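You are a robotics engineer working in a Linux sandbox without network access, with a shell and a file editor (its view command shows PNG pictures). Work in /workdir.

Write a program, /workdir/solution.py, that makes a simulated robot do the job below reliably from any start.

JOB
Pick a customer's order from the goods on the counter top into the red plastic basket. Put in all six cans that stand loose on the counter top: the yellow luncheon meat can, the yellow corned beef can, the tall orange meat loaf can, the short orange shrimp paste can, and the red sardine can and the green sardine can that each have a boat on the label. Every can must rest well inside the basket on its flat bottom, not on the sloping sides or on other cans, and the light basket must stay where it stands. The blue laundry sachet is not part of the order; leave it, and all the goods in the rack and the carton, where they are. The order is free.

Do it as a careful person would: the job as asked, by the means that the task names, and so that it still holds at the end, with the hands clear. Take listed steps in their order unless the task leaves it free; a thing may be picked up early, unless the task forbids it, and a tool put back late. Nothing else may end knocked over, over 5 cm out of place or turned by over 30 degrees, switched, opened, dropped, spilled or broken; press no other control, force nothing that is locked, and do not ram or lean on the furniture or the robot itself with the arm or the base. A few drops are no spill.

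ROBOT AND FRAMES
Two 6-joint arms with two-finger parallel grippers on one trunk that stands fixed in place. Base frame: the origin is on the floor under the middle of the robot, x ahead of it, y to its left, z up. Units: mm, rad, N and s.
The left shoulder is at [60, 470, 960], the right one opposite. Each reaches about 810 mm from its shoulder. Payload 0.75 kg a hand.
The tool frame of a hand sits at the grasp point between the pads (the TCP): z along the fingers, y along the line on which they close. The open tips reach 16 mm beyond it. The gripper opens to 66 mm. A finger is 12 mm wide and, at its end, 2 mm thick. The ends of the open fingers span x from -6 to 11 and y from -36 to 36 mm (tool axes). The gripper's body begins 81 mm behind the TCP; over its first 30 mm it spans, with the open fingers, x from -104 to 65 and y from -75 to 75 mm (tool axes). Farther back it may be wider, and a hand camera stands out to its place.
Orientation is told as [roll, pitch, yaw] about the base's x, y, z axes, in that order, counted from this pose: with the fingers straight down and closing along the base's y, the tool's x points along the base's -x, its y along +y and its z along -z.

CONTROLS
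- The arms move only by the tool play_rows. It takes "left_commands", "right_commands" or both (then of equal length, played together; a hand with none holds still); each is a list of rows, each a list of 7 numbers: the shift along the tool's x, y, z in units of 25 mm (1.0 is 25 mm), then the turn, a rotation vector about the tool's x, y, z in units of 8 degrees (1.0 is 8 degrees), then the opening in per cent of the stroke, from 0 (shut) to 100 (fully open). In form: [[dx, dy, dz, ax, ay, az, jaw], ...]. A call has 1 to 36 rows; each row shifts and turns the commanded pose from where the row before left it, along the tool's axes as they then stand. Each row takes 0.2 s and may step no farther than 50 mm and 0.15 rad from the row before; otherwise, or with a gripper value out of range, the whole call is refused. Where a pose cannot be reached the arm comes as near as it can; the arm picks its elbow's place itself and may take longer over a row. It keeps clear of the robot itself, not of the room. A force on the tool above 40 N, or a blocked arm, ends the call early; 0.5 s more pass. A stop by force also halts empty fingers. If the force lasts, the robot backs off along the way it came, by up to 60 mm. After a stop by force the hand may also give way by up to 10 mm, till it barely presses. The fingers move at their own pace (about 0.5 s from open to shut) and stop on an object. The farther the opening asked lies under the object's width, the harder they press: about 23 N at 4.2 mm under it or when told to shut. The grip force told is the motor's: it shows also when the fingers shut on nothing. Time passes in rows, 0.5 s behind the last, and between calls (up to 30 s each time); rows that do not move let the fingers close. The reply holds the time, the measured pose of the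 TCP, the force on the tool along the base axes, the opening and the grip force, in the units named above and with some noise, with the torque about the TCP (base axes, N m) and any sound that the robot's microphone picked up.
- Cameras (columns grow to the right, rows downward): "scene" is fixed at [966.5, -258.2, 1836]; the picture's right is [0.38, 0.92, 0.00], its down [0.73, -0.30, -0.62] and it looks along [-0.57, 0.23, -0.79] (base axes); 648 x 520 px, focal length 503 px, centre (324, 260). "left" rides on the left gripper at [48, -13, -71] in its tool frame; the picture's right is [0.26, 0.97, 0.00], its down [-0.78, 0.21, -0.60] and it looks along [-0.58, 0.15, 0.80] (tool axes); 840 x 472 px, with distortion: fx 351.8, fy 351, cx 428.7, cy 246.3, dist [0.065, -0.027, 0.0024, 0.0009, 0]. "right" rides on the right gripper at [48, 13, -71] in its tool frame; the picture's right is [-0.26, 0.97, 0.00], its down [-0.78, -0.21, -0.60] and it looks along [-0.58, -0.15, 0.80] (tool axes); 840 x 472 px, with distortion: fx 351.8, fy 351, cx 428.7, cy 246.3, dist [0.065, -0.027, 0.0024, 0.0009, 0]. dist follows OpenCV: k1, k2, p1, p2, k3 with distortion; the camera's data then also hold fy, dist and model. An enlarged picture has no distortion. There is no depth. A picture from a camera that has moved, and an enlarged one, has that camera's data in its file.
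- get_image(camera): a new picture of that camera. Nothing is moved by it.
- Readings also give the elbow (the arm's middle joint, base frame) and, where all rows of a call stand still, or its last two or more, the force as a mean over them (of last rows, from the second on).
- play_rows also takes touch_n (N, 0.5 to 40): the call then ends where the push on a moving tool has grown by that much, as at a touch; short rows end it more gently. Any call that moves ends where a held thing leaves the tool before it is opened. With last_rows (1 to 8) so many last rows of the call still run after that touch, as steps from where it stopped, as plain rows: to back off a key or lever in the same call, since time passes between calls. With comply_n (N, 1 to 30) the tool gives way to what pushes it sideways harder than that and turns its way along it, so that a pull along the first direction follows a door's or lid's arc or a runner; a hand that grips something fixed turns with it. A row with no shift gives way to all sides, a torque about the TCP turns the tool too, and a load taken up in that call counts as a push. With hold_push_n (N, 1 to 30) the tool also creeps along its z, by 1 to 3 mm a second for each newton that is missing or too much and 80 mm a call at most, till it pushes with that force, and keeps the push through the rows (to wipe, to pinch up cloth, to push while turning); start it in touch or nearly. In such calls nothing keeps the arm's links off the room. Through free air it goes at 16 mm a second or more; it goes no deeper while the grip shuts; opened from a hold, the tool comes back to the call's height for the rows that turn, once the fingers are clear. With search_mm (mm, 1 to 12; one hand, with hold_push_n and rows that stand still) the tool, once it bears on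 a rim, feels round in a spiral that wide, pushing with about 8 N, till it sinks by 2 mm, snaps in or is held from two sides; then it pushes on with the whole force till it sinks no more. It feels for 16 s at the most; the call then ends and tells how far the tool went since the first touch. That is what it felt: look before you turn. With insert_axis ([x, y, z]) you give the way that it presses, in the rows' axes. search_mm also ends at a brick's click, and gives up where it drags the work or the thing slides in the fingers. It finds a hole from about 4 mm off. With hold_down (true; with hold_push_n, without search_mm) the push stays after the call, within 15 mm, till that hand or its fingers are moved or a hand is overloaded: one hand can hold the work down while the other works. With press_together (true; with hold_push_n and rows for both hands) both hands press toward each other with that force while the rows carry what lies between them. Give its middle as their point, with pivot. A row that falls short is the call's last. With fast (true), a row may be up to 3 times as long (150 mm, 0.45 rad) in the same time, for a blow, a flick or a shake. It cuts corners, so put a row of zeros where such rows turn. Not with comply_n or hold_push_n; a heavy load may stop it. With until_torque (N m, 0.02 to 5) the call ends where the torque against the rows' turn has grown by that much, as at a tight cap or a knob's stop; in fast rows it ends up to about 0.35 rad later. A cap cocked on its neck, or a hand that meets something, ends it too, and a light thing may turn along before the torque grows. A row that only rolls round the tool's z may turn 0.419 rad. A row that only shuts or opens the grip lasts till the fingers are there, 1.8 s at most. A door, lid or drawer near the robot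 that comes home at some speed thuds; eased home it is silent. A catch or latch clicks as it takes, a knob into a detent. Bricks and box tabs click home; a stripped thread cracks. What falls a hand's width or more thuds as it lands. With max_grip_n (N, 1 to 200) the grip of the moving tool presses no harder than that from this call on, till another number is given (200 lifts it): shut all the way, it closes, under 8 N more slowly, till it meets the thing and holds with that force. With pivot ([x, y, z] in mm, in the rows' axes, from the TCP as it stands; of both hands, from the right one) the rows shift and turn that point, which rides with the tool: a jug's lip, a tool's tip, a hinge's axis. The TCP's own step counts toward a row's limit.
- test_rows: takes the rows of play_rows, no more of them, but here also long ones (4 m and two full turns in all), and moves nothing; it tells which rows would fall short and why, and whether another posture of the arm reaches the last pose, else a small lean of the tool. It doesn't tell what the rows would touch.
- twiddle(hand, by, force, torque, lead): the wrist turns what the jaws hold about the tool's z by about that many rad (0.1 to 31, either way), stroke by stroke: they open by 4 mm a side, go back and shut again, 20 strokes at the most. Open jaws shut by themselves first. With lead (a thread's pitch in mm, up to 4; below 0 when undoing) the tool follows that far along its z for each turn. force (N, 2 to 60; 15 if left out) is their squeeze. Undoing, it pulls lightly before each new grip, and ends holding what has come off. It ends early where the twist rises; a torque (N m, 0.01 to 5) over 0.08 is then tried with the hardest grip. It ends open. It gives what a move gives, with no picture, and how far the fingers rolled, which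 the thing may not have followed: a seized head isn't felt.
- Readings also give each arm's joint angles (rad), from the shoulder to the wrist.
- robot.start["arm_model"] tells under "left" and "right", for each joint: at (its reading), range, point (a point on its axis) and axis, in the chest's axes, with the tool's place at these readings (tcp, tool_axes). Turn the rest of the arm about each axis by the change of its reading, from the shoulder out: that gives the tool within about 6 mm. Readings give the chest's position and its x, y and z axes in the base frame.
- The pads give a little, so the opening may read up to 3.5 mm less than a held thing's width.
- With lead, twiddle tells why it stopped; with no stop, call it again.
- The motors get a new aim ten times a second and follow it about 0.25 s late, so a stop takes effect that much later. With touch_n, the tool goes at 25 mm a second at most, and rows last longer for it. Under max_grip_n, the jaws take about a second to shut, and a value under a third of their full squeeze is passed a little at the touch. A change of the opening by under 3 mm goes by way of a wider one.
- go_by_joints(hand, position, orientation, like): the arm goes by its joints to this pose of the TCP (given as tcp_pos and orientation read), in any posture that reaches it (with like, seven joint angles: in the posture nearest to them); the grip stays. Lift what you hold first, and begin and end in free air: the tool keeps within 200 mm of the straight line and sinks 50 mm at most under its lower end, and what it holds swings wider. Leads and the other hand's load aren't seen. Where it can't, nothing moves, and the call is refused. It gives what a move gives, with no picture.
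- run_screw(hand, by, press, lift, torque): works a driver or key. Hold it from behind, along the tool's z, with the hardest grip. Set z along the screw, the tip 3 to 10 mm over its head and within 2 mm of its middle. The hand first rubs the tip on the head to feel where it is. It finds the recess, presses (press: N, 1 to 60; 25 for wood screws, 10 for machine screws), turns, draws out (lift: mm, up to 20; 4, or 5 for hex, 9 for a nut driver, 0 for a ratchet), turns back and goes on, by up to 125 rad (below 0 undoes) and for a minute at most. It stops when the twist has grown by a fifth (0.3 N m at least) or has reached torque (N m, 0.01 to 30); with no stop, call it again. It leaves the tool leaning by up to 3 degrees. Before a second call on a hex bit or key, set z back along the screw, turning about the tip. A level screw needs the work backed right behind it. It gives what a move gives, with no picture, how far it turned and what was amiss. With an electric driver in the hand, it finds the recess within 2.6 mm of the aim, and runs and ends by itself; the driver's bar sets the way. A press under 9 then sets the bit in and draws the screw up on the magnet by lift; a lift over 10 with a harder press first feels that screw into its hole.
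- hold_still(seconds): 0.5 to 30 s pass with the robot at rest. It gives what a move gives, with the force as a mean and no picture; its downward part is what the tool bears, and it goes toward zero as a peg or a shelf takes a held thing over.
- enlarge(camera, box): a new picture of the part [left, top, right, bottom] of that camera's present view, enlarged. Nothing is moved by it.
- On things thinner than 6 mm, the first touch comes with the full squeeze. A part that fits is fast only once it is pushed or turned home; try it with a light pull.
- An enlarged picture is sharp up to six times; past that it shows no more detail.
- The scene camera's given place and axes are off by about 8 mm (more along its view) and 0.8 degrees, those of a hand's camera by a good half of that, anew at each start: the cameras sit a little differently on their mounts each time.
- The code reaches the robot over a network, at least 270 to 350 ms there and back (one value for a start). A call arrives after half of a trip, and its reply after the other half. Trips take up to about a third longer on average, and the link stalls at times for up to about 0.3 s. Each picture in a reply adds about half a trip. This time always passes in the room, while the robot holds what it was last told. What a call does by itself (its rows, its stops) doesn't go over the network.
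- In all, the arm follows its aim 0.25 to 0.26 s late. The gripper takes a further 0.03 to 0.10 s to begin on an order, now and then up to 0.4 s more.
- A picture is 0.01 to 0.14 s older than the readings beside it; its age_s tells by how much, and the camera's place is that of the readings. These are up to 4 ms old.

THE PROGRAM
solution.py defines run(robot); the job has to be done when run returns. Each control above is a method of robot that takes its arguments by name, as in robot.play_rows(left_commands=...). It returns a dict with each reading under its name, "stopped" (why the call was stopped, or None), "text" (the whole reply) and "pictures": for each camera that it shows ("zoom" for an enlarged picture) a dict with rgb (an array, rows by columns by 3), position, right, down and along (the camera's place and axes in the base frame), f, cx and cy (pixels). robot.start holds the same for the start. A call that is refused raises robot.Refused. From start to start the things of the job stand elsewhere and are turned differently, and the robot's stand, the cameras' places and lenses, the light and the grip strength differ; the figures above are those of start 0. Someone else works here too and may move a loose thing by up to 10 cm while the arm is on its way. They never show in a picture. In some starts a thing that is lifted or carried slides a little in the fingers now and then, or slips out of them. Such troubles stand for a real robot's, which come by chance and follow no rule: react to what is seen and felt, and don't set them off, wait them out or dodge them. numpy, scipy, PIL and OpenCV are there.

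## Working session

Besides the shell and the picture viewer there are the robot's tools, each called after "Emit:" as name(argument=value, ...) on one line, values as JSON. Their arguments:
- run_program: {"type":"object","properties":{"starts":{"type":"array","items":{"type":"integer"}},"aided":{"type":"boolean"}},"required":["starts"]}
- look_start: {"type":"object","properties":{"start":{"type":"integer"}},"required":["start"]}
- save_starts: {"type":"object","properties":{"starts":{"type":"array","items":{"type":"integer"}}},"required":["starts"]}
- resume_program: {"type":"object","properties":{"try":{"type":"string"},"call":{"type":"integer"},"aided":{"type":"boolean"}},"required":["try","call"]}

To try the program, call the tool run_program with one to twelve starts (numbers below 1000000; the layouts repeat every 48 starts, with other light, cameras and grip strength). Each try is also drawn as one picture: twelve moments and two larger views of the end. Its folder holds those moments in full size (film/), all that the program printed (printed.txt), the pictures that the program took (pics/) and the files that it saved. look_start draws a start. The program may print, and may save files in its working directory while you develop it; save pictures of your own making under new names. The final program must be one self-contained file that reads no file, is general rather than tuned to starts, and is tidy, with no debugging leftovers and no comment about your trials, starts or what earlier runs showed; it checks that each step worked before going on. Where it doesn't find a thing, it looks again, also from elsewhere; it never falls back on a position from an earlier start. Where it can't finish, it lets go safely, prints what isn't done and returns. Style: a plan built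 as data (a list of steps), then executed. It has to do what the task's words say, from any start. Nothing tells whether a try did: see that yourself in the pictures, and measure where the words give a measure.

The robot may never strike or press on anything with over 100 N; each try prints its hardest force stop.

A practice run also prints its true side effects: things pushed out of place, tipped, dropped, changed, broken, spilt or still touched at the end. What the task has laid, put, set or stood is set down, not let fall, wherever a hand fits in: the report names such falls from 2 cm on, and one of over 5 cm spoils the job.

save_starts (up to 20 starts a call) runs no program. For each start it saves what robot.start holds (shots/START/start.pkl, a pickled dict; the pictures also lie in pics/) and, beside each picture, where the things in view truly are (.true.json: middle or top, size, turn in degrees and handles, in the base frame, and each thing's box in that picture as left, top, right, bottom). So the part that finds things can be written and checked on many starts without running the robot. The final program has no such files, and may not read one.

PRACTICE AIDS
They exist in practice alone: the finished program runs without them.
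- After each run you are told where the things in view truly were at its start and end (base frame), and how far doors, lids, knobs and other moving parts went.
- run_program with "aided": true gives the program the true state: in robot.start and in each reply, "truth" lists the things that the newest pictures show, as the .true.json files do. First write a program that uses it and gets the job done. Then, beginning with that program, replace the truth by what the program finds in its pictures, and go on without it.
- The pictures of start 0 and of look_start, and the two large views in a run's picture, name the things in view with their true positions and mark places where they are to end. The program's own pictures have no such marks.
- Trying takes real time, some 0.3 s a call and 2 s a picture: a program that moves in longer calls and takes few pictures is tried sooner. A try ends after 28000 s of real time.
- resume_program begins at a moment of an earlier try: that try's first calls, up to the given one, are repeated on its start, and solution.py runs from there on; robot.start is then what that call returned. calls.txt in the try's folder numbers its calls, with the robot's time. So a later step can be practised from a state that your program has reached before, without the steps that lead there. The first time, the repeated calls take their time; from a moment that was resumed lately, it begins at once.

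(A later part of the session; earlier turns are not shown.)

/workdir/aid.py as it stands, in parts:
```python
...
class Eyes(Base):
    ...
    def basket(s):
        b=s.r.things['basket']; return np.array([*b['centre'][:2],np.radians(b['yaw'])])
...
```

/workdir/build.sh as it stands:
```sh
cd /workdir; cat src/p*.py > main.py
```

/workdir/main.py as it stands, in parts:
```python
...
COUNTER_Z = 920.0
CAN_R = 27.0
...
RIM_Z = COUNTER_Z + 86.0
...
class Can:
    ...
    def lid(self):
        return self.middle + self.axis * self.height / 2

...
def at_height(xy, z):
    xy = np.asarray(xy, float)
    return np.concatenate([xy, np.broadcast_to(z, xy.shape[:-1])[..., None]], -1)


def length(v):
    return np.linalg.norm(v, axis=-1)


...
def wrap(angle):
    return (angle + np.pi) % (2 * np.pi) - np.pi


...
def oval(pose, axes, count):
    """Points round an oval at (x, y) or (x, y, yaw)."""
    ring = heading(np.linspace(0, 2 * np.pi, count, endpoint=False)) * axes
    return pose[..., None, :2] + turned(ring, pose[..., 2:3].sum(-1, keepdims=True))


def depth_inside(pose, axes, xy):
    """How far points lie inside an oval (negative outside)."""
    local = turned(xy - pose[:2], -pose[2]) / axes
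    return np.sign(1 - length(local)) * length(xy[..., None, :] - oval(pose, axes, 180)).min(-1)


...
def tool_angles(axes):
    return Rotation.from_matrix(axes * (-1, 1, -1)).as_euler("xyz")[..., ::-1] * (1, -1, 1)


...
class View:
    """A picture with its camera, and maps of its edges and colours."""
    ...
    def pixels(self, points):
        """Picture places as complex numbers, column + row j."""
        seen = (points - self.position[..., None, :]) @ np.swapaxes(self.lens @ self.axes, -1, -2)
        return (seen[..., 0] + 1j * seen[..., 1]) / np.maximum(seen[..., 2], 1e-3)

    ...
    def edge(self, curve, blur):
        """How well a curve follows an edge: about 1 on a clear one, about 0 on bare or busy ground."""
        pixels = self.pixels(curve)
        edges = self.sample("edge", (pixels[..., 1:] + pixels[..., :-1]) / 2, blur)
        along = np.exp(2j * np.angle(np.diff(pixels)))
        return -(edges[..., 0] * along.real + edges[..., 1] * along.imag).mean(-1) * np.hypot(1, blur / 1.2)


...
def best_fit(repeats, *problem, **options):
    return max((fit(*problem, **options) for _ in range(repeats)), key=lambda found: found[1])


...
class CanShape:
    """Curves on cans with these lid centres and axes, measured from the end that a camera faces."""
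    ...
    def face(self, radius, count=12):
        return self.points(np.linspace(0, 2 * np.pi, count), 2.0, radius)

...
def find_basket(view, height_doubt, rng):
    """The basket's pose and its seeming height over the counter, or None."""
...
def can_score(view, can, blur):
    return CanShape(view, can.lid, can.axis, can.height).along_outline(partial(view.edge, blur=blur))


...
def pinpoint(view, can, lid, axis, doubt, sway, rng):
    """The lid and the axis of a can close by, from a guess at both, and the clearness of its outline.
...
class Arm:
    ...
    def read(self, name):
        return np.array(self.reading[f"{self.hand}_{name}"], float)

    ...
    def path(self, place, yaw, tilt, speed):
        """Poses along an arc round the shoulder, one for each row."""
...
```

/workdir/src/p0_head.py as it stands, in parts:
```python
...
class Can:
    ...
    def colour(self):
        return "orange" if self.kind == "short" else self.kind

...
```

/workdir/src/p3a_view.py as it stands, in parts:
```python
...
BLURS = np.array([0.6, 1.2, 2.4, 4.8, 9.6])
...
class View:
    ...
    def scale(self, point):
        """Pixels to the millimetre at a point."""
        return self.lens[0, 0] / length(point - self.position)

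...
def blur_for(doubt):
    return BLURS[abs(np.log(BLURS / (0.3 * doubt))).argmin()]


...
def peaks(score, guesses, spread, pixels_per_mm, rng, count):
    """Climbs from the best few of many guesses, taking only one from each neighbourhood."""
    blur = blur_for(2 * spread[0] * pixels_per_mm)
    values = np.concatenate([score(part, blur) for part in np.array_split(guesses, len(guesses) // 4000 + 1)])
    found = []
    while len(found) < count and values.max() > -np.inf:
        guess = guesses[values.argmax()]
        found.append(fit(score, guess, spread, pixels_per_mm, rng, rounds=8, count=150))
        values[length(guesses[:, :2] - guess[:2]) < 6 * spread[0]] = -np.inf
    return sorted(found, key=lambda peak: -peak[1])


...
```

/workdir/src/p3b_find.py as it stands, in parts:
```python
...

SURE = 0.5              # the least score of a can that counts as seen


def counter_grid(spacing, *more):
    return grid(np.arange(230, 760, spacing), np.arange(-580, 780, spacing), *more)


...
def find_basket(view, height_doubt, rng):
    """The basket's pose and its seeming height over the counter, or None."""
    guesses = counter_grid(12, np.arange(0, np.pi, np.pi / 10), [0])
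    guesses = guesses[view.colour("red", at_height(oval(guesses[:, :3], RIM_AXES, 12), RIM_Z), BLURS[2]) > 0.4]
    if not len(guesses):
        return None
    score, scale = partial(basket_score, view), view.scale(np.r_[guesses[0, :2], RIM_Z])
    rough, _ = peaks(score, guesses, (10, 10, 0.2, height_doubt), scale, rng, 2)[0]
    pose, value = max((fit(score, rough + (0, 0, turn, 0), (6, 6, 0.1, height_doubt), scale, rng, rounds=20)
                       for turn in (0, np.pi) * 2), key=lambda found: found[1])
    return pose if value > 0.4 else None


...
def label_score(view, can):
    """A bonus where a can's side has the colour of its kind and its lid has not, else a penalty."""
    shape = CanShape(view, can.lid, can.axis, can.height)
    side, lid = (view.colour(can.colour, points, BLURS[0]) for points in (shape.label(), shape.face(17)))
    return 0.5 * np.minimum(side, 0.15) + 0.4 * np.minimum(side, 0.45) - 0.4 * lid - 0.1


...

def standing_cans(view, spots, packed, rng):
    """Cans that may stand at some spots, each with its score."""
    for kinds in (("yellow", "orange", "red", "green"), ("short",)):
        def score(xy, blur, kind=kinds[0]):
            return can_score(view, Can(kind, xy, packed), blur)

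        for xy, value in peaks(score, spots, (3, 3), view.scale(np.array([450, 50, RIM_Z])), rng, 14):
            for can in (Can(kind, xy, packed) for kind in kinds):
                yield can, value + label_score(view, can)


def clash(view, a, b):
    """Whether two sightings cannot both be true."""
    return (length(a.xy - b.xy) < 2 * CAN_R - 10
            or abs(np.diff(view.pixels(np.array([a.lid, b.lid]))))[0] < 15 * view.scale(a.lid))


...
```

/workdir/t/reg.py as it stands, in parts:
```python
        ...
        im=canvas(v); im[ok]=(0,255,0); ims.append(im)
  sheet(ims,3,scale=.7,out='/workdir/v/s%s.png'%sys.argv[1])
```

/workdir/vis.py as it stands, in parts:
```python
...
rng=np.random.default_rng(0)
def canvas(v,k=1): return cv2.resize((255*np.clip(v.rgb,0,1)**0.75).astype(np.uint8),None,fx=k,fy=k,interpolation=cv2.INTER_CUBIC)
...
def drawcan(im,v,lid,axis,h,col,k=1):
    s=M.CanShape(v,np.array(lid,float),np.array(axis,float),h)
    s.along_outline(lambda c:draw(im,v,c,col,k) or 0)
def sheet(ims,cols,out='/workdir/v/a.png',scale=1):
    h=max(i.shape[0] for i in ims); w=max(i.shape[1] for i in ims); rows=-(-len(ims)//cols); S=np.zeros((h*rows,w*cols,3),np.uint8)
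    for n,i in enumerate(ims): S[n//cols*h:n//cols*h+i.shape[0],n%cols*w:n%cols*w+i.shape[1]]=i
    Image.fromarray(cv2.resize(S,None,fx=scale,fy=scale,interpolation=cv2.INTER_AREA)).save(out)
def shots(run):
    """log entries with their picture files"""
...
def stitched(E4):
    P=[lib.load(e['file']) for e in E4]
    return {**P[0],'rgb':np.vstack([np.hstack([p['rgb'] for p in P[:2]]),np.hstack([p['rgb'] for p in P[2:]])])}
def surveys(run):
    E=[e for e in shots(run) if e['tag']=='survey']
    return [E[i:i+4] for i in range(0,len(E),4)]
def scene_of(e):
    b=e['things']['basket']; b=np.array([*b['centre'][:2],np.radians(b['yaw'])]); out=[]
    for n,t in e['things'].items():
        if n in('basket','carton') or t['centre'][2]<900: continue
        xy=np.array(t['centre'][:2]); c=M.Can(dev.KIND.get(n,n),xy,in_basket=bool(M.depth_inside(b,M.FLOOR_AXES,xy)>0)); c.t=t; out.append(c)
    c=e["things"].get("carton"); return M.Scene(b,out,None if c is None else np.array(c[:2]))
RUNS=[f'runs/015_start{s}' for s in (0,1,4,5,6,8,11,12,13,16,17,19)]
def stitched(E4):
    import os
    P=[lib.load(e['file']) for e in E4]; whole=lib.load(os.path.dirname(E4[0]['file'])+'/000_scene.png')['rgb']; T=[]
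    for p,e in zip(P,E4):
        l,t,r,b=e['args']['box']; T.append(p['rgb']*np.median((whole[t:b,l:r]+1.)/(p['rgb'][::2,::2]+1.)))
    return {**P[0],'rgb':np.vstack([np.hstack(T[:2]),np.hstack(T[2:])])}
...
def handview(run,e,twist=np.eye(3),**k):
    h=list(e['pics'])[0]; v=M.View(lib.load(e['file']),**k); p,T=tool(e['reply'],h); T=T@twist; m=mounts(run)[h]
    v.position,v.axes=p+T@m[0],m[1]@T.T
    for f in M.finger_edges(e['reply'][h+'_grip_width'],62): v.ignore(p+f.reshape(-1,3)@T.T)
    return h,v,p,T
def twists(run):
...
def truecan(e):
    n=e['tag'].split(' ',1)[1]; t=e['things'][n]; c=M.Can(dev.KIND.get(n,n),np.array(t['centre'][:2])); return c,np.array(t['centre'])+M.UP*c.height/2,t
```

View /workdir/v/a.png

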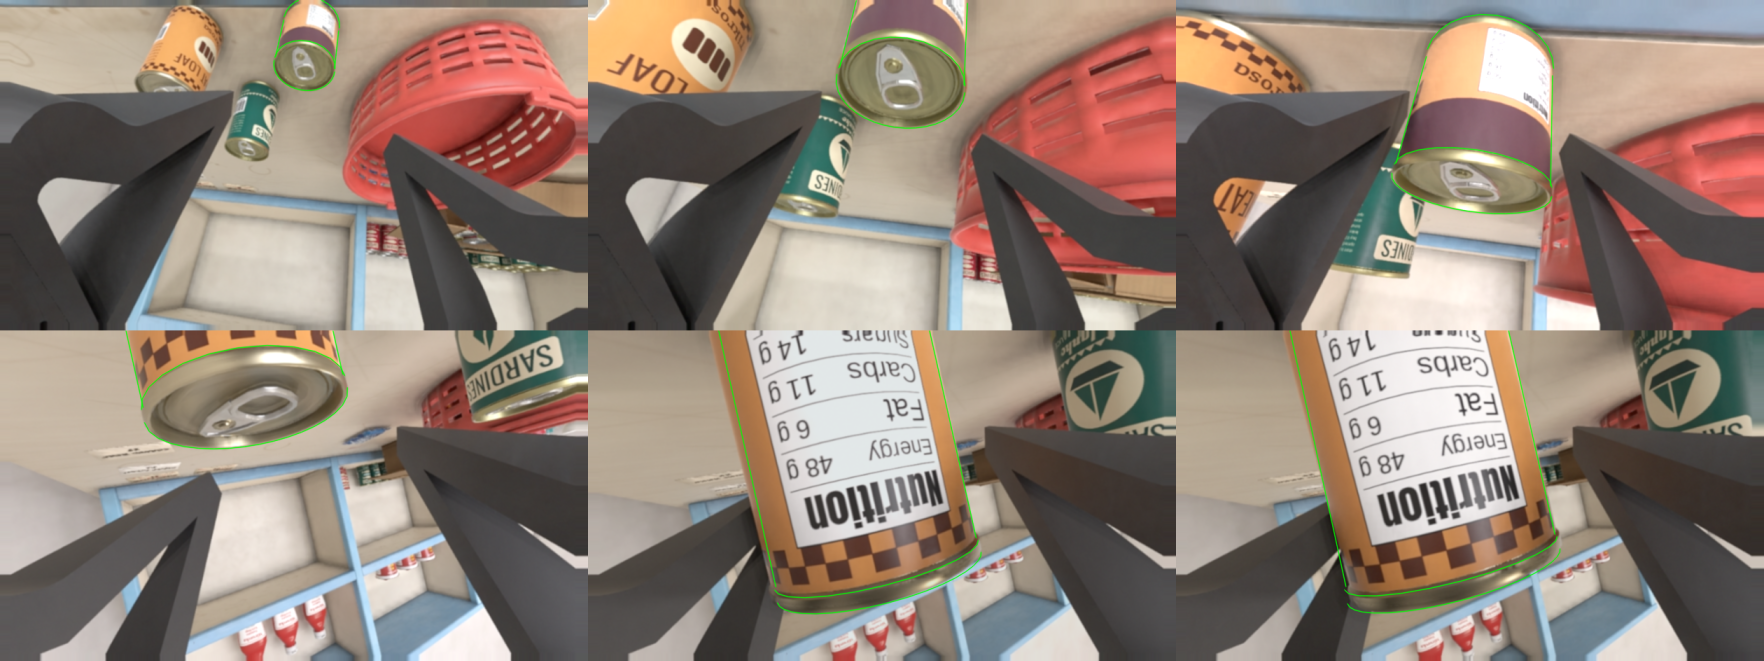

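```bash
cd /workdir && cat > t/load.py <<'E'
import sys,time; sys.path.insert(0,'/workdir')
from vis import *
R=[];ims=[]
for run in RUNS[int(sys.argv[1])::2]:
    tw=twists(run); line=''
    for e in shots(run):
        tag=e['tag'].split(' ')[0]
        if tag not in('lid20','lid10','load','down'): continue
        h=list(e['pics'])[0]; h,v,p,T=handview(run,e,tw[h]); c,lid,t=truecan(e)
        if lid[2]<900 or M.length(lid-p)>250 or t['tilt']>40: continue
        if tag=='lid20':
            if '|' in line: print(line,flush=True)
            q,ax,s=M.pinpoint(v,c,lid,M.UP,(10,10,4),(.025,.025,.001),rng); last=q-lid; k=0; line='%s %d %s %s tilt'%(run[9:],e['n'],h[0],e['tag'][6:12])
        elif tag=='lid10':
            q,ax,s=M.pinpoint(v,c,lid+last,ax,(4,4,3) if k else (7,7,4),(.025,.025,.001),rng); last=q-lid; k=1; held=(q-p)@T*(1,0,1),ax@T; z0=lid[2]-p[2]; tl=np.degrees(M.tool_angles(T)[1])
        else:
            q,ax,s=M.pinpoint(v,c,p+T@held[0],T@held[1],(4,4,8),(.04,.04,.001),rng); new=(q-p)@T,ax@T
            if '|' not in line: line+=' %2.0f'%tl
            line+=' | %3.0f(%3.0f) %2.0f y%2.0f a%2.0f %.2f'%(new[0]@new[1],lid[2]-p[2]-last[2]*-1,M.length(np.cross(new[0],new[1])),new[0][1],np.degrees(M.length(new[1]-held[1])),s); held=new
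            if s<0.5: R.append((run,e['n'],q,ax,s))
    print(line)
pickle.dump(R,open('v/load%s.pkl'%sys.argv[1],'wb'))
E
export OMP_NUM_THREADS=1 OPENBLAS_NUM_THREADS=1; (python3 t/load.py 0 > v/l0.txt 2>&1 & python3 t/load.py 1 > v/l1.txt 2>&1; wait); cat v/l0.txt | cut -c1-170 | head -50
```

```text
start0 20 r shrimp tilt 41 |  12( 13)  1 y 0 a 1 0.80 |  12(  9)  0 y-0 a 0 0.80 |  12(  9)  0 y-0 a 0 0.84 |  12(  8)  0 y-0 a 0 0.79
start0 44 l shrimp tilt 54 |  13( 17)  4 y 0 a 0 0.82 |  13( 15)  4 y 0 a 0 0.88 |  13( 14)  3 y 0 a 0 0.79 |  13( 14)  4 y 0 a 0 0.83
start0 77 l red tilt 36 |   9( 11)  5 y 0 a 1 0.81 |   9( 10)  4 y-0 a 0 0.86 |   9(  9)  5 y 0 a 0 0.79 |  10( 10)  4 y 0 a 0 0.84
start0 106 r meat l tilt 53 |  13( 15)  2 y-1 a 1 0.79 |  13( 14)  2 y-1 a 0 0.74 |  13( 15)  1 y-1 a 0 0.89 |  13( 15)  1 y-1 a 2 0.83
start0 137 l lunche tilt 29 |  10( 11)  4 y 0 a 0 0.79 |  10( 10)  4 y 0 a 0 0.81 |  10(  9)  4 y 0 a 0 0.82 |  10( 10)  4 y 0 a 1 0.78
start0 183 l corned tilt 11 |  14( 14)  0 y 1 a 0 0.84 |  14( 14)  0 y 1 a 0 0.89 |  14( 15)  0 y 1 a 0 0.80 |  14( 14)  0 y 1 a 0 0.85
start0 211 r green tilt 28 |  14( 16)  1 y 0 a 0 0.75 |  14( 14)  1 y-0 a 0 0.69 |  18( 14)  4 y 0 a 5 0.29 |  13( 14)  4 y-0 a 3 0.27
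start4 20 r shrimp tilt 47 |  12( 13)  4 y 0 a 1 0.80 |  12( 15)  4 y 0 a 1 0.77 |  12( 14)  3 y 0 a 0 0.79 |  12( 14)  4 y 0 a 0 0.71
start4 48 r green tilt 53 |  14( 16)  5 y-3 a 0 0.68 |  14( 16)  5 y-3 a 0 0.74 |  14( 17)  5 y-3 a 0 0.78 |  14( 16)  5 y-3 a 0 0.76
start4 120 l lunche tilt 53 |  13(  9)  6 y-0 a 0 0.82 |  13(  7)  6 y-0 a 0 0.81 |  13(  7)  6 y-1 a 0 0.88 |  13(  7)  6 y-0 a 1 0.90
start4 149 l corned tilt 35 |  19( 20)  1 y 1 a 1 0.80 |  19( 20)  2 y 1 a 0 0.79 |  19( 20)  2 y 1 a 0 0.75 |  19( 20)  1 y 1 a 0 0.72
start4 177 l red tilt 19 |  16( 18)  3 y 0 a 0 0.76 |  17( 18)  2 y 0 a 1 0.82 |  17( 18)  3 y 0 a 0 0.45 |  17( 19)  1 y 0 a 1 0.31
start4 205 r meat l tilt 20 |  12( 14)  0 y-0 a 1 0.72 |  13( 13)  0 y-0 a 0 0.73 |  12( 14)  0 y-0 a 0 0.65 |  13( 13)  0 y-0 a 0 0.69
start6 20 r shrimp tilt 41 |  17( 17)  3 y-1 a 0 0.69 |  17( 20)  1 y-0 a 1 0.78 |  17( 20)  3 y-1 a 0 0.71 |  17( 20)  3 y-1 a 2 0.70
start6 269 l shrimp tilt
start11 20 r shrimp tilt 41 |  15( 16)  1 y-1 a 1 0.63 |  15( 17)  1 y-1 a 0 0.72 |  15( 15)  1 y-1 a 0 0.74 |  16( 17)  1 y-0 a 3 0.73
start11 44 l shrimp tilt 34 |  17( 18)  3 y 1 a 0 0.72 |  17( 16)  3 y 1 a 1 0.71 |  17( 16)  3 y 1 a 1 0.76 |  17( 17)  4 y 2 a 1 0.63
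start11 73 l green tilt 40 |  23( 24)  4 y-1 a 1 0.73 |  23( 25)  2 y 1 a 0 0.82 |  23( 26)  2 y 1 a 0 0.78 |  23( 26)  2 y 1 a 1 0.72
start11 106 l corned tilt 27 |  19( 18)  1 y-0 a 1 0.71 |  19( 18)  1 y-0 a 0 0.85 |  19( 17)  1 y-0 a 0 0.82 |  19( 18)  1 y-0 a 0 0.87
start11 135 l lunche tilt  9 |  15( 16)  0 y 0 a 0 0.83 |  15( 15)  0 y 0 a 0 0.93 |  15( 14)  0 y 0 a 0 0.80 |  10( 15)  1 y-0 a 1 0.66
start11 164 l red tilt 19 |  16( 17)  1 y 0 a 0 0.77 |  16( 16)  1 y 0 a 0 0.77 |  16( 15)  2 y 0 a 0 0.80 |  17( 17)  1 y 0 a 1 0.64
start11 193 r meat l tilt 35 |  15( 16)  1 y-0 a 0 0.77 |  15( 15)  1 y-0 a 0 0.80 |  16( 13)  1 y-0 a 1 0.84 |  16( 14)  1 y-0 a 0 0.89
start11 218 l meat l tilt  9 |   9( 16)  6 y 2 a 2 0.61 |  15( 16)  4 y 1 a 0 0.68 |  15( 16)  4 y 1 a 0 0.60 |  16( 16)  3 y 1 a 1 0.67
start13 20 r shrimp tilt 28 |  18( 18)  1 y-0 a 0 0.75 |  18( 18)  1 y-0 a 0 0.77 |  18( 18)  1 y-0 a 0 0.86 |  18( 18)  1 y-0 a 1 0.74
start13 48 l corned tilt 53 |  14( 16)  4 y-1 a 2 0.82 |  14( 14)  4 y-1 a 0 0.82 |  14( 14)  4 y-1 a 0 0.73 |  14( 15)  4 y-1 a 1 0.77
start13 251 l lunche tilt
start17 20 r shrimp tilt 46 |  18( 18)  1 y-0 a 0 0.88 |  18( 17)  1 y-0 a 0 0.88 |  18( 18)  1 y-0 a 0 0.82 |  19( 18)  4 y 2 a 1 0.63
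start17 49 r meat l tilt 53 |  15( 13)  1 y 1 a 1 0.83 |  14(  7)  2 y 1 a 1 0.75 |  15(  7)  4 y-2 a 2 0.69 |  16(  7)  4 y-2 a 0 0.73
start17 156 l red tilt 47 |  11( 11)  0 y 0 a 3 0.82 |  11(  7)  0 y-0 a 1 0.80 |  10(  5)  5 y 2 a 1 0.58 |  10(  6)  5 y 2 a 1 0.62
start17 186 l corned tilt 28 |  14( 14)  1 y 1 a 0 0.80 |  14( 17)  1 y 1 a 0 0.83 |  15( 16)  1 y 1 a 0 0.83 |  15( 17)  0 y 1 a 2 0.93
start17 214 l lunche tilt 10 |  16( 17)  1 y 0 a 0 0.76 |  16( 18)  1 y 1 a 0 0.78 |  16( 18)  1 y 0 a 0 0.73 |  17( 18)  1 y 0 a 1 0.80
start17 242 r green tilt 10 |  11( 18)  1 y-0 a 1 0.74 |  10( 14)  3 y-3 a 3 0.62 |  10( 15)  3 y-3 a 0 0.58 |  10( 15)  3 y-3 a 1 0.56
```

```bash
cd /workdir && cat v/l1.txt | cut -c1-170 | head -50; grep -c . runs/015_start*/notes.txt; grep -h "TROUBLE\|SOUND" runs/015_start*/notes.txt | cut -c1-150 | sort | uniq -c | sort -rn | head -20
```

```text
start1 20 r shrimp tilt 46 |  16( 18)  3 y-0 a 0 0.71 |  16( 16)  3 y-0 a 0 0.74 |  15( 16)  1 y-1 a 1 0.68 |  16( 16)  1 y-1 a 0 0.70
start1 45 l shrimp tilt 35 |  17( 18)  3 y 1 a 1 0.73 |  17( 12)  3 y 1 a 0 0.64 |  17( 13)  2 y 1 a 0 0.76 |  17( 13)  3 y 1 a 0 0.67
start1 73 l meat l tilt 35 |   1( -1)  3 y 1 a 1 0.70 |  -5(-12)  2 y 0 a 1 0.80 |  -6(-12)  2 y 0 a 0 0.77 |  -5(-12)  2 y 0 a 1 0.87
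start1 103 l green tilt 35 |   9( 11)  4 y-0 a 1 0.71 |   8( 13)  3 y 0 a 1 0.78 |   8( 13)  3 y 0 a 0 0.76 |   8( 13)  5 y 0 a 1 0.63
start1 131 l corned tilt 20 |  18( 20)  1 y 0 a 0 0.72 |  13( 13)  1 y 0 a 0 0.85 |  13( 14)  1 y 0 a 0 0.73 |  13( 13)  1 y 0 a 0 0.61
start1 176 l red tilt 10 |  13( 14)  2 y 1 a 0 0.67 |  12( 17)  4 y 1 a 2 0.63 |   5( 17)  6 y 1 a 1 0.55 |  10( 18)  7 y 3 a 1 0.50
start5 20 r shrimp tilt 53 |  14( 16)  3 y 0 a 1 0.76 |  14( 16)  3 y 0 a 0 0.80 |  13( 15)  3 y-0 a 1 0.68 |  14( 15)  4 y 0 a 0 0.66
start5 50 l lunche tilt 53 |  14( 15)  2 y-0 a 2 0.78 |  14( 16)  3 y-0 a 1 0.85 |  14( 15)  4 y-0 a 0 0.94 |  14( 15)  3 y 0 a 3 0.86
start5 85 r green tilt 53 |  15( 17)  5 y-2 a 0 0.71 |  14( 16)  3 y-0 a 1 0.77 |  15( 15)  6 y-1 a 1 0.77 |  15( 16)  6 y-1 a 1 0.74
start5 114 l red tilt 28 |  13( 14)  1 y 0 a 0 0.87 |  13(  9)  1 y 0 a 0 0.81 |  13( 12)  1 y 0 a 0 0.93 |   9( 12)  8 y 4 a 3 0.44
start5 263 r meat l tilt
start8 20 r meat l tilt 27 |  15( 15)  1 y-1 a 0 0.82 |  15( 18)  1 y-1 a 0 0.87 |  12( 14)  2 y 0 a 2 0.81 |  13( 15)  1 y 0 a 2 0.85
start8 49 r shrimp tilt 33 |  18( 19)  1 y-1 a 1 0.69 |  18( 14)  0 y-0 a 2 0.73 |  19( 16)  1 y-1 a 2 0.78 |  19( 16)  0 y-1 a 1 0.64
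start8 77 l corned tilt 41 |  21( 22)  6 y 4 a 1 0.67 |  21( 23)  6 y 4 a 0 0.65 |  17( 21)  7 y 3 a 2 0.59 |  18( 21)  8 y 4 a 1 0.57
start8 106 r green tilt  9 |  17( 18)  0 y-1 a 1 0.76 |  17( 17)  2 y-2 a 2 0.71 |  11( 18)  4 y-3 a 0 0.60 |  12( 18)  4 y-4 a 2 0.56
start8 135 l red tilt 28 |  17( 17)  1 y 0 a 1 0.69 |  17( 19)  1 y 0 a 0 0.72 |  22( 19)  0 y 0 a 1 0.60 |  18( 19)  1 y 0 a 1 0.73
start8 163 l lunche tilt 10 |  15( 14)  5 y 0 a 1 0.71 |  15( 14)  5 y 1 a 0 0.67 |  11( 11)  5 y 0 a 0 0.69 |  11( 11)  5 y 0 a 0 0.65
start12 20 r shrimp tilt 47 |  18( 19)  4 y-0 a 1 0.69 |  17( 21)  1 y-1 a 1 0.80 |  18( 20)  1 y-1 a 0 0.72 |  18( 21)  0 y-1 a 2 0.69
start12 49 l red tilt 47 |  14( 15)  6 y 3 a 0 0.78 |  14( 13) 10 y 4 a 0 0.79 |  14( 12) 10 y 4 a 0 0.78 |  15( 14)  9 y 3 a 1 0.80
start12 78 r meat l tilt 41 |  15( 15)  1 y-1 a 0 0.74 |  14( 18)  1 y 0 a 2 0.82 |  14( 17)  1 y 0 a 0 0.76 |  14( 17)  1 y 0 a 1 0.82
start12 106 l corned tilt 21 |  14( 15)  0 y 1 a 0 0.83 |  15( 13)  0 y 0 a 0 0.98 |  11(  9)  0 y 0 a 1 0.90 |  11( 10)  0 y 0 a 1 0.94
start12 135 r green tilt 20 |  14( 16)  1 y-1 a 0 0.69 |  15( 13)  1 y-1 a 1 0.64 |  14( 13)  1 y-1 a 1 0.60 |  14( 13)  1 y-1 a 0 0.54
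start12 164 l lunche tilt
start16 40 r shrimp tilt 39 |   8(  7)  4 y 1 a 1 0.58 |   9(  1)  1 y 2 a 1 0.73 |   9( -1)  1 y 2 a 0 0.79 |   9(  0)  1 y 2 a 2 0.72
start16 249 r lunche tilt
start19 20 l lunche tilt 46 |  18( 19)  2 y 3 a 0 0.73 |  19( 23)  3 y 4 a 1 0.73 |  19( 23)  3 y 4 a 1 0.73 |  19( 23)  3 y 4 a 0 0.71
start19 50 r shrimp tilt 10 |  11( 17)  5 y-3 a 2 0.52 |  11( 17)  5 y-2 a 1 0.55 |  11( 17)  5 y-2 a 0 0.54 |  12( 18)  4 y-3 a 1 0.57
start19 100 r shrimp tilt 10 |  12( 19)  9 y-1 a 2 0.52 |  12( 19)  9 y-1 a 0 0.52 |  12( 18)  9 y-2 a 3 0.50 |  14( 20)  8 y-2 a 2 0.52
start19 144 l shrimp tilt 52 |   8(  7)  4 y 2 a 1 0.78 |   8(  0)  4 y 2 a 0 0.79 |   8(  3)  4 y 2 a 0 0.79 |   8(  4)  4 y 2 a 0 0.81
start19 172 l shrimp tilt 40 |  18( 18)  1 y 2 a 0 0.81 |  18( 19)  1 y 2 a 0 0.77 |  18( 18)  2 y 2 a 1 0.74 |  18( 18)  1 y 2 a 2 0.67
start19 221 r meat l tilt 53 |  15( 10) 12 y 1 a 0 0.54 |  14( 10) 11 y-0 a 3 0.65
start19 246 l red tilt 34 |  19( 20)  2 y 3 a 0 0.74 |  19( 19)  2 y 3 a 0 0.74 |  17( 18)  3 y 0 a 4 0.65 |  17( 18)  3 y 0 a 0 0.69
start19 277 l corned tilt 27 |  16( 18)  3 y 4 a 2 0.61 |  17( 13)  1 y 2 a 1 0.72
start19 301 r green tilt 28 |  22( 24)  2 y-0 a 0 0.65 |  22( 18)  1 y-0 a 0 0.71 |  22( 22)  1 y-0 a 1 0.71 |  22( 23)  1 y-0 a 0 0.51
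runs/015_start0/notes.txt:103
runs/015_start1/notes.txt:113
runs/015_start11/notes.txt:108
runs/015_start12/notes.txt:75
runs/015_start13/notes.txt:109
runs/015_start16/notes.txt:103
runs/015_start17/notes.txt:113
runs/015_start19/notes.txt:153
runs/015_start4/notes.txt:98
runs/015_start5/notes.txt:115
runs/015_start6/notes.txt:111
runs/015_start8/notes.txt:80
     23 TROUBLE the fingers could not be set round the yellow can
     14 TROUBLE the fingers could not be set round the short can
      9 TROUBLE the fingers could not be set round the orange can
      6 TROUBLE moved by [   0.     0.  -779.8]
      4 TROUBLE the fingers could not be set round the red can
      3 TROUBLE the can slipped out of the fingers
      1 TROUBLE the yellow can landed on something
      1 TROUBLE the orange can landed on something
      1    SOUND 166 ['heard: thud']
```

```bash
cd /workdir && cat > t/pack.py <<'E'
import sys,time; sys.path.insert(0,'/workdir')
from vis import *
ims=[]
for run in RUNS[int(sys.argv[1])::2]:
    SV=surveys(run); last=-1; corr=None; fin=scene_of(SV[-1][0])
    for E in SV:
        S=scene_of(E[0]); n=len(S.packed)
        if n==last: continue
        last=n; v=M.View(stitched(E))
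        if corr is None:
            b=M.find_basket(v,12,rng); corr=np.r_[S.basket[:2]-b[:2],-b[3]]
        v.position+=corr; out=[]
        b=M.find_basket(v,.5,rng)
        for c in fin.packed:
            there=any(M.length(o.xy-c.xy)<8 for o in S.packed); g=c.xy+rng.normal(size=2)*2.5
            xy,val=M.best_fit(2,lambda xy,bl:M.can_score(v,M.replace(c,xy=xy),bl),g,(3,3),1,rng,rounds=8,count=150)
            lid=M.CanShape(v,M.replace(c,xy=xy).lid,M.UP,c.height); ring=v.edge(lid.face(26.6,40),.6); red=v.colour('red',lid.face(15),.6)
            out.append(('' if there else 'NO ')+'%s %.2f/%.2f/%.1f %.0f'%(c.kind[0],val,ring,red,M.length(xy-c.xy)))
        print(run[9:],n,(b[:2]-S.basket[:2]).round(),'%.0f'%np.degrees(M.wrap(b[2]-S.basket[2])),' | '.join(out),flush=True)
    im=canvas(v); q=v.pixels(np.r_[S.basket[:2],980][None])[0]; ims.append(cv2.resize(im[int(q.imag)-130:int(q.imag)+130,int(q.real)-160:int(q.real)+160],None,fx=2,fy=2,interpolation=cv2.INTER_CUBIC))
sheet(ims,3,out='/workdir/v/s%s.png'%sys.argv[1])
E
export OMP_NUM_THREADS=1 OPENBLAS_NUM_THREADS=1; (python3 t/pack.py 0 > v/l0.txt 2>&1 & python3 t/pack.py 1 > v/l1.txt 2>&1; wait); cat v/l0.txt v/l1.txt | cut -c1-190
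```

```text
start0 0 [ 0. -0.] 2 NO s 0.09/0.18/1.0 3 | NO y -0.03/0.04/0.9 6 | NO g 0.05/0.01/0.9 10 | NO r 0.06/0.05/1.0 4 | NO y 0.00/0.09/0.8 4 | NO o 0.04/0.05/1.0 7
start0 1 [ 0. -0.] 2 s 0.51/0.75/0.0 2 | NO y -0.03/0.04/1.0 6 | NO g -0.04/-0.01/1.0 1 | NO r 0.06/0.06/1.0 3 | NO y 0.05/0.21/0.8 9 | NO o 0.04/0.04/1.0 3
start0 2 [ 0. -0.] 2 s 0.51/0.74/0.0 2 | NO y -0.04/0.05/0.9 2 | NO g -0.03/-0.00/1.0 1 | r 0.65/0.80/0.0 5 | NO y 0.03/-0.00/1.0 7 | NO o 0.19/0.10/1.0 2
start0 3 [ 0. -0.] 2 s 0.52/0.75/0.0 2 | NO y -0.04/0.04/0.9 1 | NO g 0.05/0.01/0.9 6 | r 0.62/0.83/0.0 4 | NO y 0.18/0.08/0.9 16 | o 0.64/0.77/0.0 3
start0 4 [ 0. -0.] 2 s 0.48/0.74/0.0 2 | y 0.49/0.44/0.0 4 | NO g 0.25/0.17/0.9 11 | r 0.62/0.83/0.0 3 | NO y 0.03/-0.03/0.9 6 | o 0.60/0.70/0.0 3
start0 5 [ 0. -0.] 2 s 0.48/0.74/0.0 2 | y 0.53/0.71/0.0 3 | NO g 0.23/0.14/0.9 11 | r 0.61/0.80/0.0 3 | y 0.52/0.65/0.0 4 | o 0.60/0.68/0.0 3
start0 6 [0. 0.] 2 s 0.51/0.74/0.0 2 | y 0.50/0.72/0.0 3 | g 0.50/0.58/0.0 3 | r 0.61/0.78/0.0 4 | y 0.52/0.64/0.0 4 | o 0.62/0.68/0.0 3
start4 0 [0. 0.] 1 NO s -0.08/-0.01/1.0 6 | NO y 0.08/0.18/0.9 2 | NO g 0.08/0.18/1.0 6 | NO r 0.01/0.05/1.0 4 | NO y 0.04/0.05/0.9 2 | NO o 0.05/0.11/0.7 5
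start4 1 [0. 0.] 1 s 0.11/0.36/0.5 1 | NO y 0.10/0.17/0.9 2 | NO g 0.08/0.11/1.0 4 | NO r 0.11/0.07/1.0 11 | NO y 0.02/0.04/0.8 5 | NO o 0.06/0.09/0.7 4
start4 2 [0. 0.] 1 s 0.10/0.35/0.5 1 | NO y 0.07/0.11/0.9 4 | NO g 0.44/0.66/0.0 12 | NO r 0.03/0.05/1.0 4 | NO y 0.03/0.08/0.9 6 | NO o 0.08/0.19/0.7 5
start4 3 [0. 0.] 1 s 0.09/0.33/0.5 1 | y 0.54/0.68/0.0 2 | g 0.34/0.65/0.0 3 | NO r 0.04/0.07/1.0 5 | NO y 0.23/0.10/0.9 6 | NO o 0.07/0.19/0.7 5
start4 4 [0. 0.] 1 s 0.03/0.28/0.5 1 | y 0.51/0.67/0.0 2 | g 0.34/0.64/0.0 3 | NO r 0.18/0.15/1.0 4 | y 0.68/0.62/0.0 1 | NO o 0.24/0.10/0.7 5
start4 5 [0. 0.] 1 s 0.03/0.26/0.5 2 | y 0.51/0.68/0.0 2 | g 0.34/0.65/0.0 3 | r 0.46/0.66/0.0 2 | y 0.63/0.62/0.0 1 | NO o 0.14/0.12/0.6 1
start4 6 [0. 0.] 1 s 0.04/0.25/0.5 2 | y 0.50/0.68/0.0 2 | g 0.34/0.64/0.0 3 | r 0.45/0.64/0.0 2 | y 0.62/0.61/0.0 1 | o 0.52/0.63/0.0 2
start6 0 [ 0. -0.] 1 
start11 0 [0. 0.] -1 NO s -0.03/0.11/0.9 4 | NO y -0.01/0.07/1.0 2 | NO g 0.04/0.04/0.9 2 | NO r -0.00/0.09/1.0 4 | NO y -0.00/0.09/0.8 4 | NO o 0.08/0.10/0.8 1
start11 1 [ 0. -0.] -2 s 0.59/0.61/0.0 1 | NO y 0.03/0.11/1.0 7 | NO g 0.13/0.05/0.9 12 | NO r 0.02/0.04/0.8 5 | NO y 0.04/0.11/0.8 4 | NO o 0.08/0.10/0.8 0
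start11 2 [ 1. -0.] -1 s 0.60/0.61/0.0 0 | NO y 0.03/0.09/1.0 6 | g 0.54/0.65/0.0 1 | NO r 0.02/-0.00/0.8 6 | NO y 0.02/0.09/0.6 4 | NO o 0.08/0.09/0.8 0
start11 3 [-0. -0.] -2 s 0.58/0.57/0.0 1 | NO y 0.10/0.30/0.0 1 | g 0.53/0.64/0.0 1 | NO r 0.05/0.06/0.7 3 | y 0.73/0.63/0.0 1 | NO o 0.28/0.28/0.8 6
start11 4 [-0.  0.] -2 s 0.56/0.55/0.0 1 | y 0.45/0.70/0.0 1 | g 0.55/0.64/0.0 1 | NO r 0.09/0.10/0.6 6 | y 0.66/0.62/0.0 2 | NO o 0.30/0.26/0.8 5
start11 5 [0. 1.] -2 s 0.37/0.41/0.0 1 | y 0.42/0.67/0.0 2 | g 0.44/0.65/0.0 1 | r 0.33/0.51/0.0 1 | y 0.65/0.64/0.0 2 | NO o 0.29/0.27/0.8 6
start11 6 [0. 0.] -2 s 0.36/0.42/0.0 3 | y 0.44/0.63/0.0 2 | g 0.45/0.66/0.0 1 | r 0.35/0.53/0.0 1 | y 0.56/0.63/0.0 3 | o 0.38/0.59/0.0 1
start13 0 [-0. -0.] -0 NO s -0.02/0.11/1.0 5 | NO y 0.05/-0.03/1.0 1
start13 1 [-0.  0.] -0 s 0.25/0.61/0.2 1 | NO y 0.08/0.01/0.9 13
start13 2 [ 0. -0.] -0 s 0.26/0.60/0.3 1 | y 0.46/0.58/0.0 1
start17 0 [-0.  0.] 1 NO s 0.05/0.02/1.0 6 | NO y 0.03/0.05/1.0 3 | NO g 0.06/0.04/1.0 2 | NO r 0.02/0.10/0.9 7 | NO y 0.05/0.07/1.0 2 | NO o 0.11/0.06/1.0 1
start17 1 [0. 0.] 2 s 0.70/0.78/0.0 2 | NO y 0.03/0.04/1.0 3 | NO g 0.18/0.06/1.0 12 | NO r 0.07/0.17/0.9 14 | NO y 0.15/0.10/1.0 9 | NO o 0.05/0.02/0.8 3
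start17 2 [-0. -0.] 2 s 0.54/0.69/0.0 2 | NO y 0.08/0.08/1.0 4 | NO g 0.10/0.04/1.0 7 | NO r 0.03/0.12/0.9 6 | NO y 0.10/0.10/1.0 3 | o 0.66/0.65/0.0 3
start17 3 [-0. -0.] 1 s 0.52/0.67/0.0 2 | NO y 0.07/0.04/1.0 5 | NO g 0.19/0.13/1.0 5 | r 0.62/0.72/0.0 2 | NO y 0.02/-0.04/0.9 7 | o 0.65/0.66/0.0 3
start17 4 [-0. -0.] 2 s 0.51/0.66/0.0 2 | NO y 0.19/0.31/0.0 11 | NO g 0.16/0.02/1.0 5 | r 0.57/0.72/0.0 2 | y 0.73/0.67/0.0 2 | o 0.67/0.65/0.0 3
start17 5 [-0. -0.] 2 s 0.49/0.64/0.0 2 | y 0.62/0.60/0.0 4 | NO g 0.21/0.07/1.0 4 | r 0.57/0.71/0.0 2 | y 0.62/0.66/0.0 2 | o 0.68/0.67/0.0 3
start17 6 [-0. -0.] 1 s 0.50/0.65/0.0 2 | y 0.62/0.61/0.0 4 | g 0.67/0.68/0.0 3 | r 0.54/0.70/0.0 3 | y 0.62/0.64/0.0 2 | o 0.67/0.66/0.0 3
start1 0 [-0.  0.] -2 NO s 0.04/0.09/0.8 2 | NO g 0.06/0.08/1.0 6 | NO r 0.02/0.18/0.6 5 | NO y 0.01/0.05/1.0 6 | NO o 0.04/0.01/0.8 2
start1 1 [-0. -0.] -2 s 0.57/0.66/0.0 3 | NO g 0.04/0.06/1.0 4 | NO r 0.12/0.15/0.8 12 | NO y 0.03/0.01/1.0 8 | NO o 0.00/-0.02/0.7 2
start1 2 [-0. -0.] -1 s 0.27/0.40/0.0 3 | NO g 0.05/0.13/1.0 7 | NO r -0.02/0.05/0.8 6 | NO y 0.19/0.12/0.7 10 | o 0.45/0.57/0.0 1
start1 3 [-0. -0.] -1 s 0.27/0.37/0.0 2 | g 0.56/0.62/0.0 3 | NO r -0.05/0.05/0.8 10 | NO y 0.19/0.17/1.0 5 | o 0.45/0.57/0.0 1
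start1 4 [-0. -0.] -1 s 0.08/0.38/0.0 3 | g 0.55/0.61/0.0 3 | NO r 0.04/0.17/0.7 7 | y 0.46/0.66/0.0 2 | o 0.42/0.56/0.0 1
start1 5 [-0. -0.] -2 s 0.12/0.20/0.0 9 | g 0.52/0.62/0.0 3 | r 0.35/0.58/0.0 2 | y 0.43/0.60/0.0 2 | o 0.42/0.55/0.0 1
start5 0 [-0. -0.] -1 NO s -0.07/0.08/0.9 1 | NO y 0.07/0.02/1.0 8 | NO g 0.05/0.09/1.0 3 | NO r 0.01/0.04/0.8 3
start5 1 [ 0. -0.] -1 s 0.67/0.69/0.0 2 | NO y 0.16/0.13/1.0 7 | NO g -0.01/0.05/0.6 4 | NO r 0.04/0.01/0.8 3
start5 2 [ 0. -0.] -1 s 0.55/0.62/0.0 2 | y 0.59/0.59/0.0 1 | NO g 0.25/0.12/0.5 8 | NO r 0.05/0.03/0.8 3
start5 3 [-0.  0.] -1 s 0.25/0.41/0.0 2 | y 0.56/0.60/0.0 1 | g 0.73/0.72/0.0 1 | NO r 0.05/-0.02/0.8 7
start5 4 [-0. -0.] -1 s 0.23/0.39/0.0 1 | y 0.56/0.60/0.0 1 | g 0.70/0.68/0.0 1 | r 0.54/0.56/0.0 3
start8 0 [-0.  0.] 1 NO s -0.00/0.09/1.0 2 | NO y -0.01/0.07/0.9 1 | NO g 0.12/0.03/1.0 2 | NO r 0.05/0.05/1.0 5 | NO y 0.06/0.01/1.0 2 | NO o 0.10/0.07/1.0 13
start8 1 [-0.  0.] 1 NO s 0.02/0.10/1.0 2 | NO y 0.00/0.05/0.8 4 | NO g 0.23/0.05/1.0 8 | NO r 0.06/0.08/1.0 3 | NO y 0.04/-0.02/1.0 6 | o 0.58/0.86/0.0 2
start8 2 [-0. -1.] 1 s 0.64/0.71/0.0 2 | NO y 0.04/0.15/0.7 6 | NO g 0.15/0.05/1.0 1 | NO r 0.16/0.18/1.0 9 | NO y 0.02/0.08/0.9 4 | o 0.59/0.84/0.0 2
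start8 3 [ 0. -0.] 1 s 0.43/0.59/0.0 1 | NO y 0.07/0.07/0.9 6 | NO g 0.25/0.09/1.0 10 | NO r 0.15/0.12/1.0 3 | y 0.54/0.58/0.0 1 | o 0.54/0.74/0.0 1
start8 4 [ 0. -0.] 1 s 0.43/0.59/0.0 1 | NO y 0.05/0.16/0.7 4 | g 0.66/0.78/0.0 1 | NO r 0.15/0.14/1.0 5 | y 0.55/0.47/0.0 1 | o 0.51/0.74/0.0 1
start8 5 [ 0. -0.] 1 s 0.33/0.56/0.0 1 | NO y 0.15/0.09/0.9 6 | g 0.62/0.71/0.0 1 | r 0.57/0.75/0.0 1 | y 0.53/0.60/0.0 1 | o 0.54/0.74/0.0 1
start8 6 [ 0. -0.] 1 s 0.33/0.55/0.0 1 | y 0.57/0.64/0.0 2 | g 0.62/0.70/0.0 1 | r 0.56/0.66/0.0 1 | y 0.53/0.49/0.0 1 | o 0.54/0.74/0.0 1
start12 0 [ 0. -0.] -1 NO s -0.05/0.12/0.9 4 | NO g 0.01/0.02/1.0 3 | NO r 0.03/0.06/0.9 3 | NO y 0.01/0.18/0.9 4 | NO o 0.03/0.04/1.0 3
start12 1 [ 0. -0.] -1 s 0.52/0.62/0.0 3 | NO g 0.06/0.08/1.0 8 | NO r -0.02/0.02/0.7 2 | NO y 0.03/0.20/0.9 4 | NO o 0.01/-0.02/1.0 2
start12 2 [0. 0.] -1 s 0.24/0.35/0.0 2 | NO g 0.00/0.05/1.0 7 | r 0.41/0.56/0.0 1 | NO y 0.05/0.20/0.8 4 | NO o 0.09/-0.01/0.7 11
start12 3 [ 0. -0.] -1 s 0.06/0.24/0.0 5 | NO g 0.02/0.08/1.0 4 | r 0.39/0.60/0.0 0 | NO y -0.00/0.22/0.8 4 | o 0.45/0.58/0.0 2
start12 4 [ 0. -0.] -1 s 0.07/0.25/0.0 5 | NO g 0.14/0.16/1.0 3 | r 0.39/0.58/0.0 0 | y 0.46/0.65/0.0 4 | o 0.46/0.56/0.0 3
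start12 5 [ 0. -0.] -1 s 0.07/0.20/0.0 5 | g 0.38/0.58/0.0 1 | r 0.40/0.60/0.0 0 | y 0.38/0.64/0.0 4 | o 0.45/0.55/0.0 3
start16 0 [0. 0.] 2 NO s 0.03/0.06/1.0 0
start16 1 [0. 0.] 2 s 0.63/0.71/0.0 2
start19 0 [0. 0.] -1 NO s 0.24/0.14/1.0 7 | NO y 0.11/0.12/1.0 11 | NO g -0.03/0.04/1.0 3 | NO r 0.07/0.04/1.0 4 | NO y 0.09/0.02/1.0 8 | NO o 0.02/0.03/1.0 2
start19 1 [-0.  0.] -1 NO s 0.24/0.15/1.0 7 | NO y 0.14/0.24/0.1 4 | NO g -0.03/0.04/1.0 4 | NO r 0.15/0.06/1.0 2 | NO y 0.10/0.07/1.0 4 | NO o 0.05/0.02/1.0 6
start19 2 [-0. -0.] -0 NO s 0.24/0.21/0.0 5 | y 0.59/0.84/0.0 8 | NO g -0.02/0.03/1.0 5 | NO r 0.06/0.03/1.0 6 | NO y 0.08/0.06/1.0 5 | NO o 0.11/0.01/1.0 8
start19 3 [-0.  0.] -0 s 0.53/0.68/0.0 4 | y 0.54/0.82/0.0 3 | NO g -0.01/0.03/1.0 6 | NO r 0.05/0.02/0.8 4 | NO y 0.21/0.16/1.0 7 | NO o 0.08/0.08/0.2 7
start19 4 [-1.  0.] -0 s 0.53/0.70/0.0 4 | y 0.57/0.83/0.0 3 | NO g 0.01/0.02/0.8 4 | r 0.70/0.80/0.0 6 | NO y 0.19/0.18/1.0 4 | NO o 0.17/0.06/0.0 7
start19 5 [0. 0.] -1 s 0.55/0.71/0.0 5 | y 0.60/0.81/0.0 3 | NO g -0.04/0.01/0.8 3 | r 0.70/0.78/0.0 6 | NO y 0.15/0.08/0.3 7 | NO o 0.23/0.06/0.0 12
start19 6 [-0.  0.] -1 s 0.50/0.66/0.0 2 | y 0.55/0.75/0.0 2 | g 0.61/0.74/0.0 2 | r 0.72/0.83/0.0 2 | y 0.06/0.13/0.0 7 | o 0.01/0.05/0.5 2
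```

```bash
cd /workdir && python3 - <<'E'
p='src/p3b_find.py'; s=open(p).read()
a=s.index('def standing_cans('); b=s.index('def clash(')
s=s[:a]+'''def standing_cans(view, spots, kinds, in_basket, rng):
    """Cans of some kinds that may stand at some spots, each with its score."""
    for alike in (kinds - {"short"}, kinds & {"short"}):
        def score(xy, blur):
            return can_score(view, Can(min(alike), xy, in_basket), blur)

        for xy, value in peaks(score, spots, (3, 3), view.scale(MIDDLE), rng, 14) if alike else ():
            for can in (Can(kind, xy, in_basket) for kind in sorted(alike)):
                yield can, value + label_score(view, can)


def lying_cans(view, spots, kinds, in_basket, rng):
    """Cans of some kinds that may lie at some spots, each with its score."""
    for kind in sorted(kinds):
        def score(poses, blur):
            can = Can(kind, poses[:, :2], in_basket, poses[:, 2])
            return can_score(view, can, blur) + label_score(view, can)

        colour = view.colour(Can(kind, spots).colour, at_height(oval(spots, 20, 8), COUNTER_Z + CAN_R), BLURS[2])
        guesses = np.vstack([at_height(spots[colour > 0.15], turn) for turn in np.arange(0, np.pi, np.pi / 14)])
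        for pose, value in peaks(score, guesses, (3, 3, 0.12), view.scale(MIDDLE), rng, 6):
            yield Can(kind, pose[:2], in_basket, pose[2]), value


'''+s[b:]
s=s.replace('''SURE = 0.5              # the least score of a can that counts as seen
''','''SURE = 0.5              # the least score of a can that counts as seen
MIDDLE = np.array([450, 50, RIM_Z])
''')
open(p,'w').write(s)
p='src/p3a_view.py'; s=open(p).read()
s=s.replace('''    blur = blur_for(2 * spread[0] * pixels_per_mm)
''','''    if not len(guesses):
        return []
    blur = blur_for(2 * spread[0] * pixels_per_mm)
''')
open(p,'w').write(s)
E
sh build.sh; cat > t/lie.py <<'E'
import sys,time; sys.path.insert(0,'/workdir')
from vis import *
ims=[]
for run in RUNS:
    E=surveys(run)[-1]; S=scene_of(E[0]); v=M.View(stitched(E)); b=M.find_basket(v,12,rng); v.position+=np.r_[S.basket[:2]-b[:2],-b[3]]
    spots=M.counter_grid(4); d=M.depth_inside(S.basket,M.RIM_AXES,spots); out=spots[d<-12]
    if S.carton is not None: out=out[(abs(out-S.carton)>np.add(M.CARTON_HALF,15)).any(1)]
    t0=time.time(); sg=list(M.lying_cans(v,out,set(M.ORDER),False,rng))+list(M.lying_cans(v,spots[d>30],set(M.ORDER),True,rng))
    sg=[x for x in sorted(sg,key=lambda x:-x[1]) if not any(c.t['tilt']<20 and M.length(c.xy-x[0].xy)<44 for c in S.cans)][:4]
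    print(run[9:],'%.0fs'%(time.time()-t0),[(c.kind,c.in_basket,c.xy.round().tolist(),round(np.degrees(c.lying)),round(float(s),2)) for c,s in sg],[(c.t['name'],c.t['centre'],c.t['tilt']) for c in S.cans if c.t['tilt']>20])
    for c in S.cans:
        if c.t['tilt']>20:
            im=canvas(v,3); c0=sg[0][0]; im0=im.copy(); drawcan(im,v,c0.lid,c0.axis,c0.height,(0,255,0),3); q=v.pixels(np.array([c.t['centre']]))[0]*3
            ims+=[i[int(q.imag)-250:int(q.imag)+250,int(q.real)-250:int(q.real)+250] for i in (im0,im)]
sheet(ims,4,scale=.9)
E
python3 t/lie.py
```

```text
start0 3s [('red', False, [338.0, 21.0], 90, 0.55), ('red', False, [378.0, 1.0], 71, 0.5), ('red', False, [375.0, 48.0], 141, 0.4), ('red', False, [400.0, 169.0], 167, 0.38)] []
start1 3s [('red', True, [426.0, 253.0], 117, 0.54), ('red', False, [323.0, 247.0], 98, 0.45), ('red', True, [411.0, 202.0], 157, 0.42), ('red', False, [327.0, 223.0], 98, 0.41)] []
start4 5s [('red', False, [324.0, -7.0], 90, 0.45), ('red', False, [386.0, -102.0], 83, 0.42), ('red', True, [588.0, -7.0], -4, 0.41), ('red', False, [485.0, -116.0], 39, 0.4)] []
start5 4s [('red', False, [387.0, -46.0], 90, 0.41), ('red', True, [405.0, 31.0], 11, 0.38), ('red', False, [487.0, 142.0], 81, 0.37), ('red', False, [610.0, 100.0], 76, 0.37)] []
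start6 4s [('short', False, [621.0, 251.0], 93, 0.41), ('red', True, [432.0, 25.0], 76, 0.38), ('red', False, [383.0, 283.0], 44, 0.35), ('red', False, [334.0, 21.0], 117, 0.34)] []
start8 4s [('orange', False, [312.0, 493.0], 4, 0.53), ('short', False, [292.0, 491.0], 9, 0.43), ('short', False, [314.0, 493.0], 4, 0.42), ('orange', False, [312.0, 464.0], 90, 0.41)] []
start11 4s [('red', False, [382.0, 96.0], 0, 0.49), ('red', False, [381.0, 266.0], 0, 0.48), ('red', False, [399.0, 17.0], 2, 0.47), ('red', False, [382.0, 77.0], -1, 0.45)] []
start12 4s [('yellow', False, [335.0, 410.0], 73, 0.76), ('yellow', False, [332.0, 398.0], 75, 0.53), ('red', True, [354.0, 43.0], 23, 0.5), ('red', False, [281.0, 42.0], 90, 0.47)] [('luncheon meat can', [338.0, 406.0, 947.0], 90)]
start13 5s [('short', False, [528.0, -407.0], 172, 0.6), ('short', False, [635.0, 199.0], 179, 0.45), ('red', True, [428.0, -70.0], 77, 0.44), ('red', True, [413.0, -81.0], -8, 0.44)] []
start16 4s [('short', False, [693.0, 680.0], -2, 0.49), ('green', False, [705.0, 543.0], -2, 0.44), ('green', False, [705.0, 564.0], -2, 0.4), ('red', True, [517.0, -87.0], 0, 0.35)] []
start17 4s [('red', False, [477.0, -120.0], 138, 0.42), ('red', True, [507.0, -6.0], 106, 0.41), ('red', False, [516.0, -107.0], 104, 0.4), ('red', False, [457.0, -122.0], 114, 0.33)] []
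start19 3s [('short', True, [527.0, 46.0], -6, 0.53), ('red', False, [355.0, -12.0], 95, 0.49), ('yellow', True, [541.0, 139.0], 74, 0.45), ('red', True, [496.0, 56.0], 167, 0.45)] [('corned beef can', [555.0, 131.0, 999.0], 39), ('meat loaf can', [520.0, 59.0, 950.0], 90)]
```

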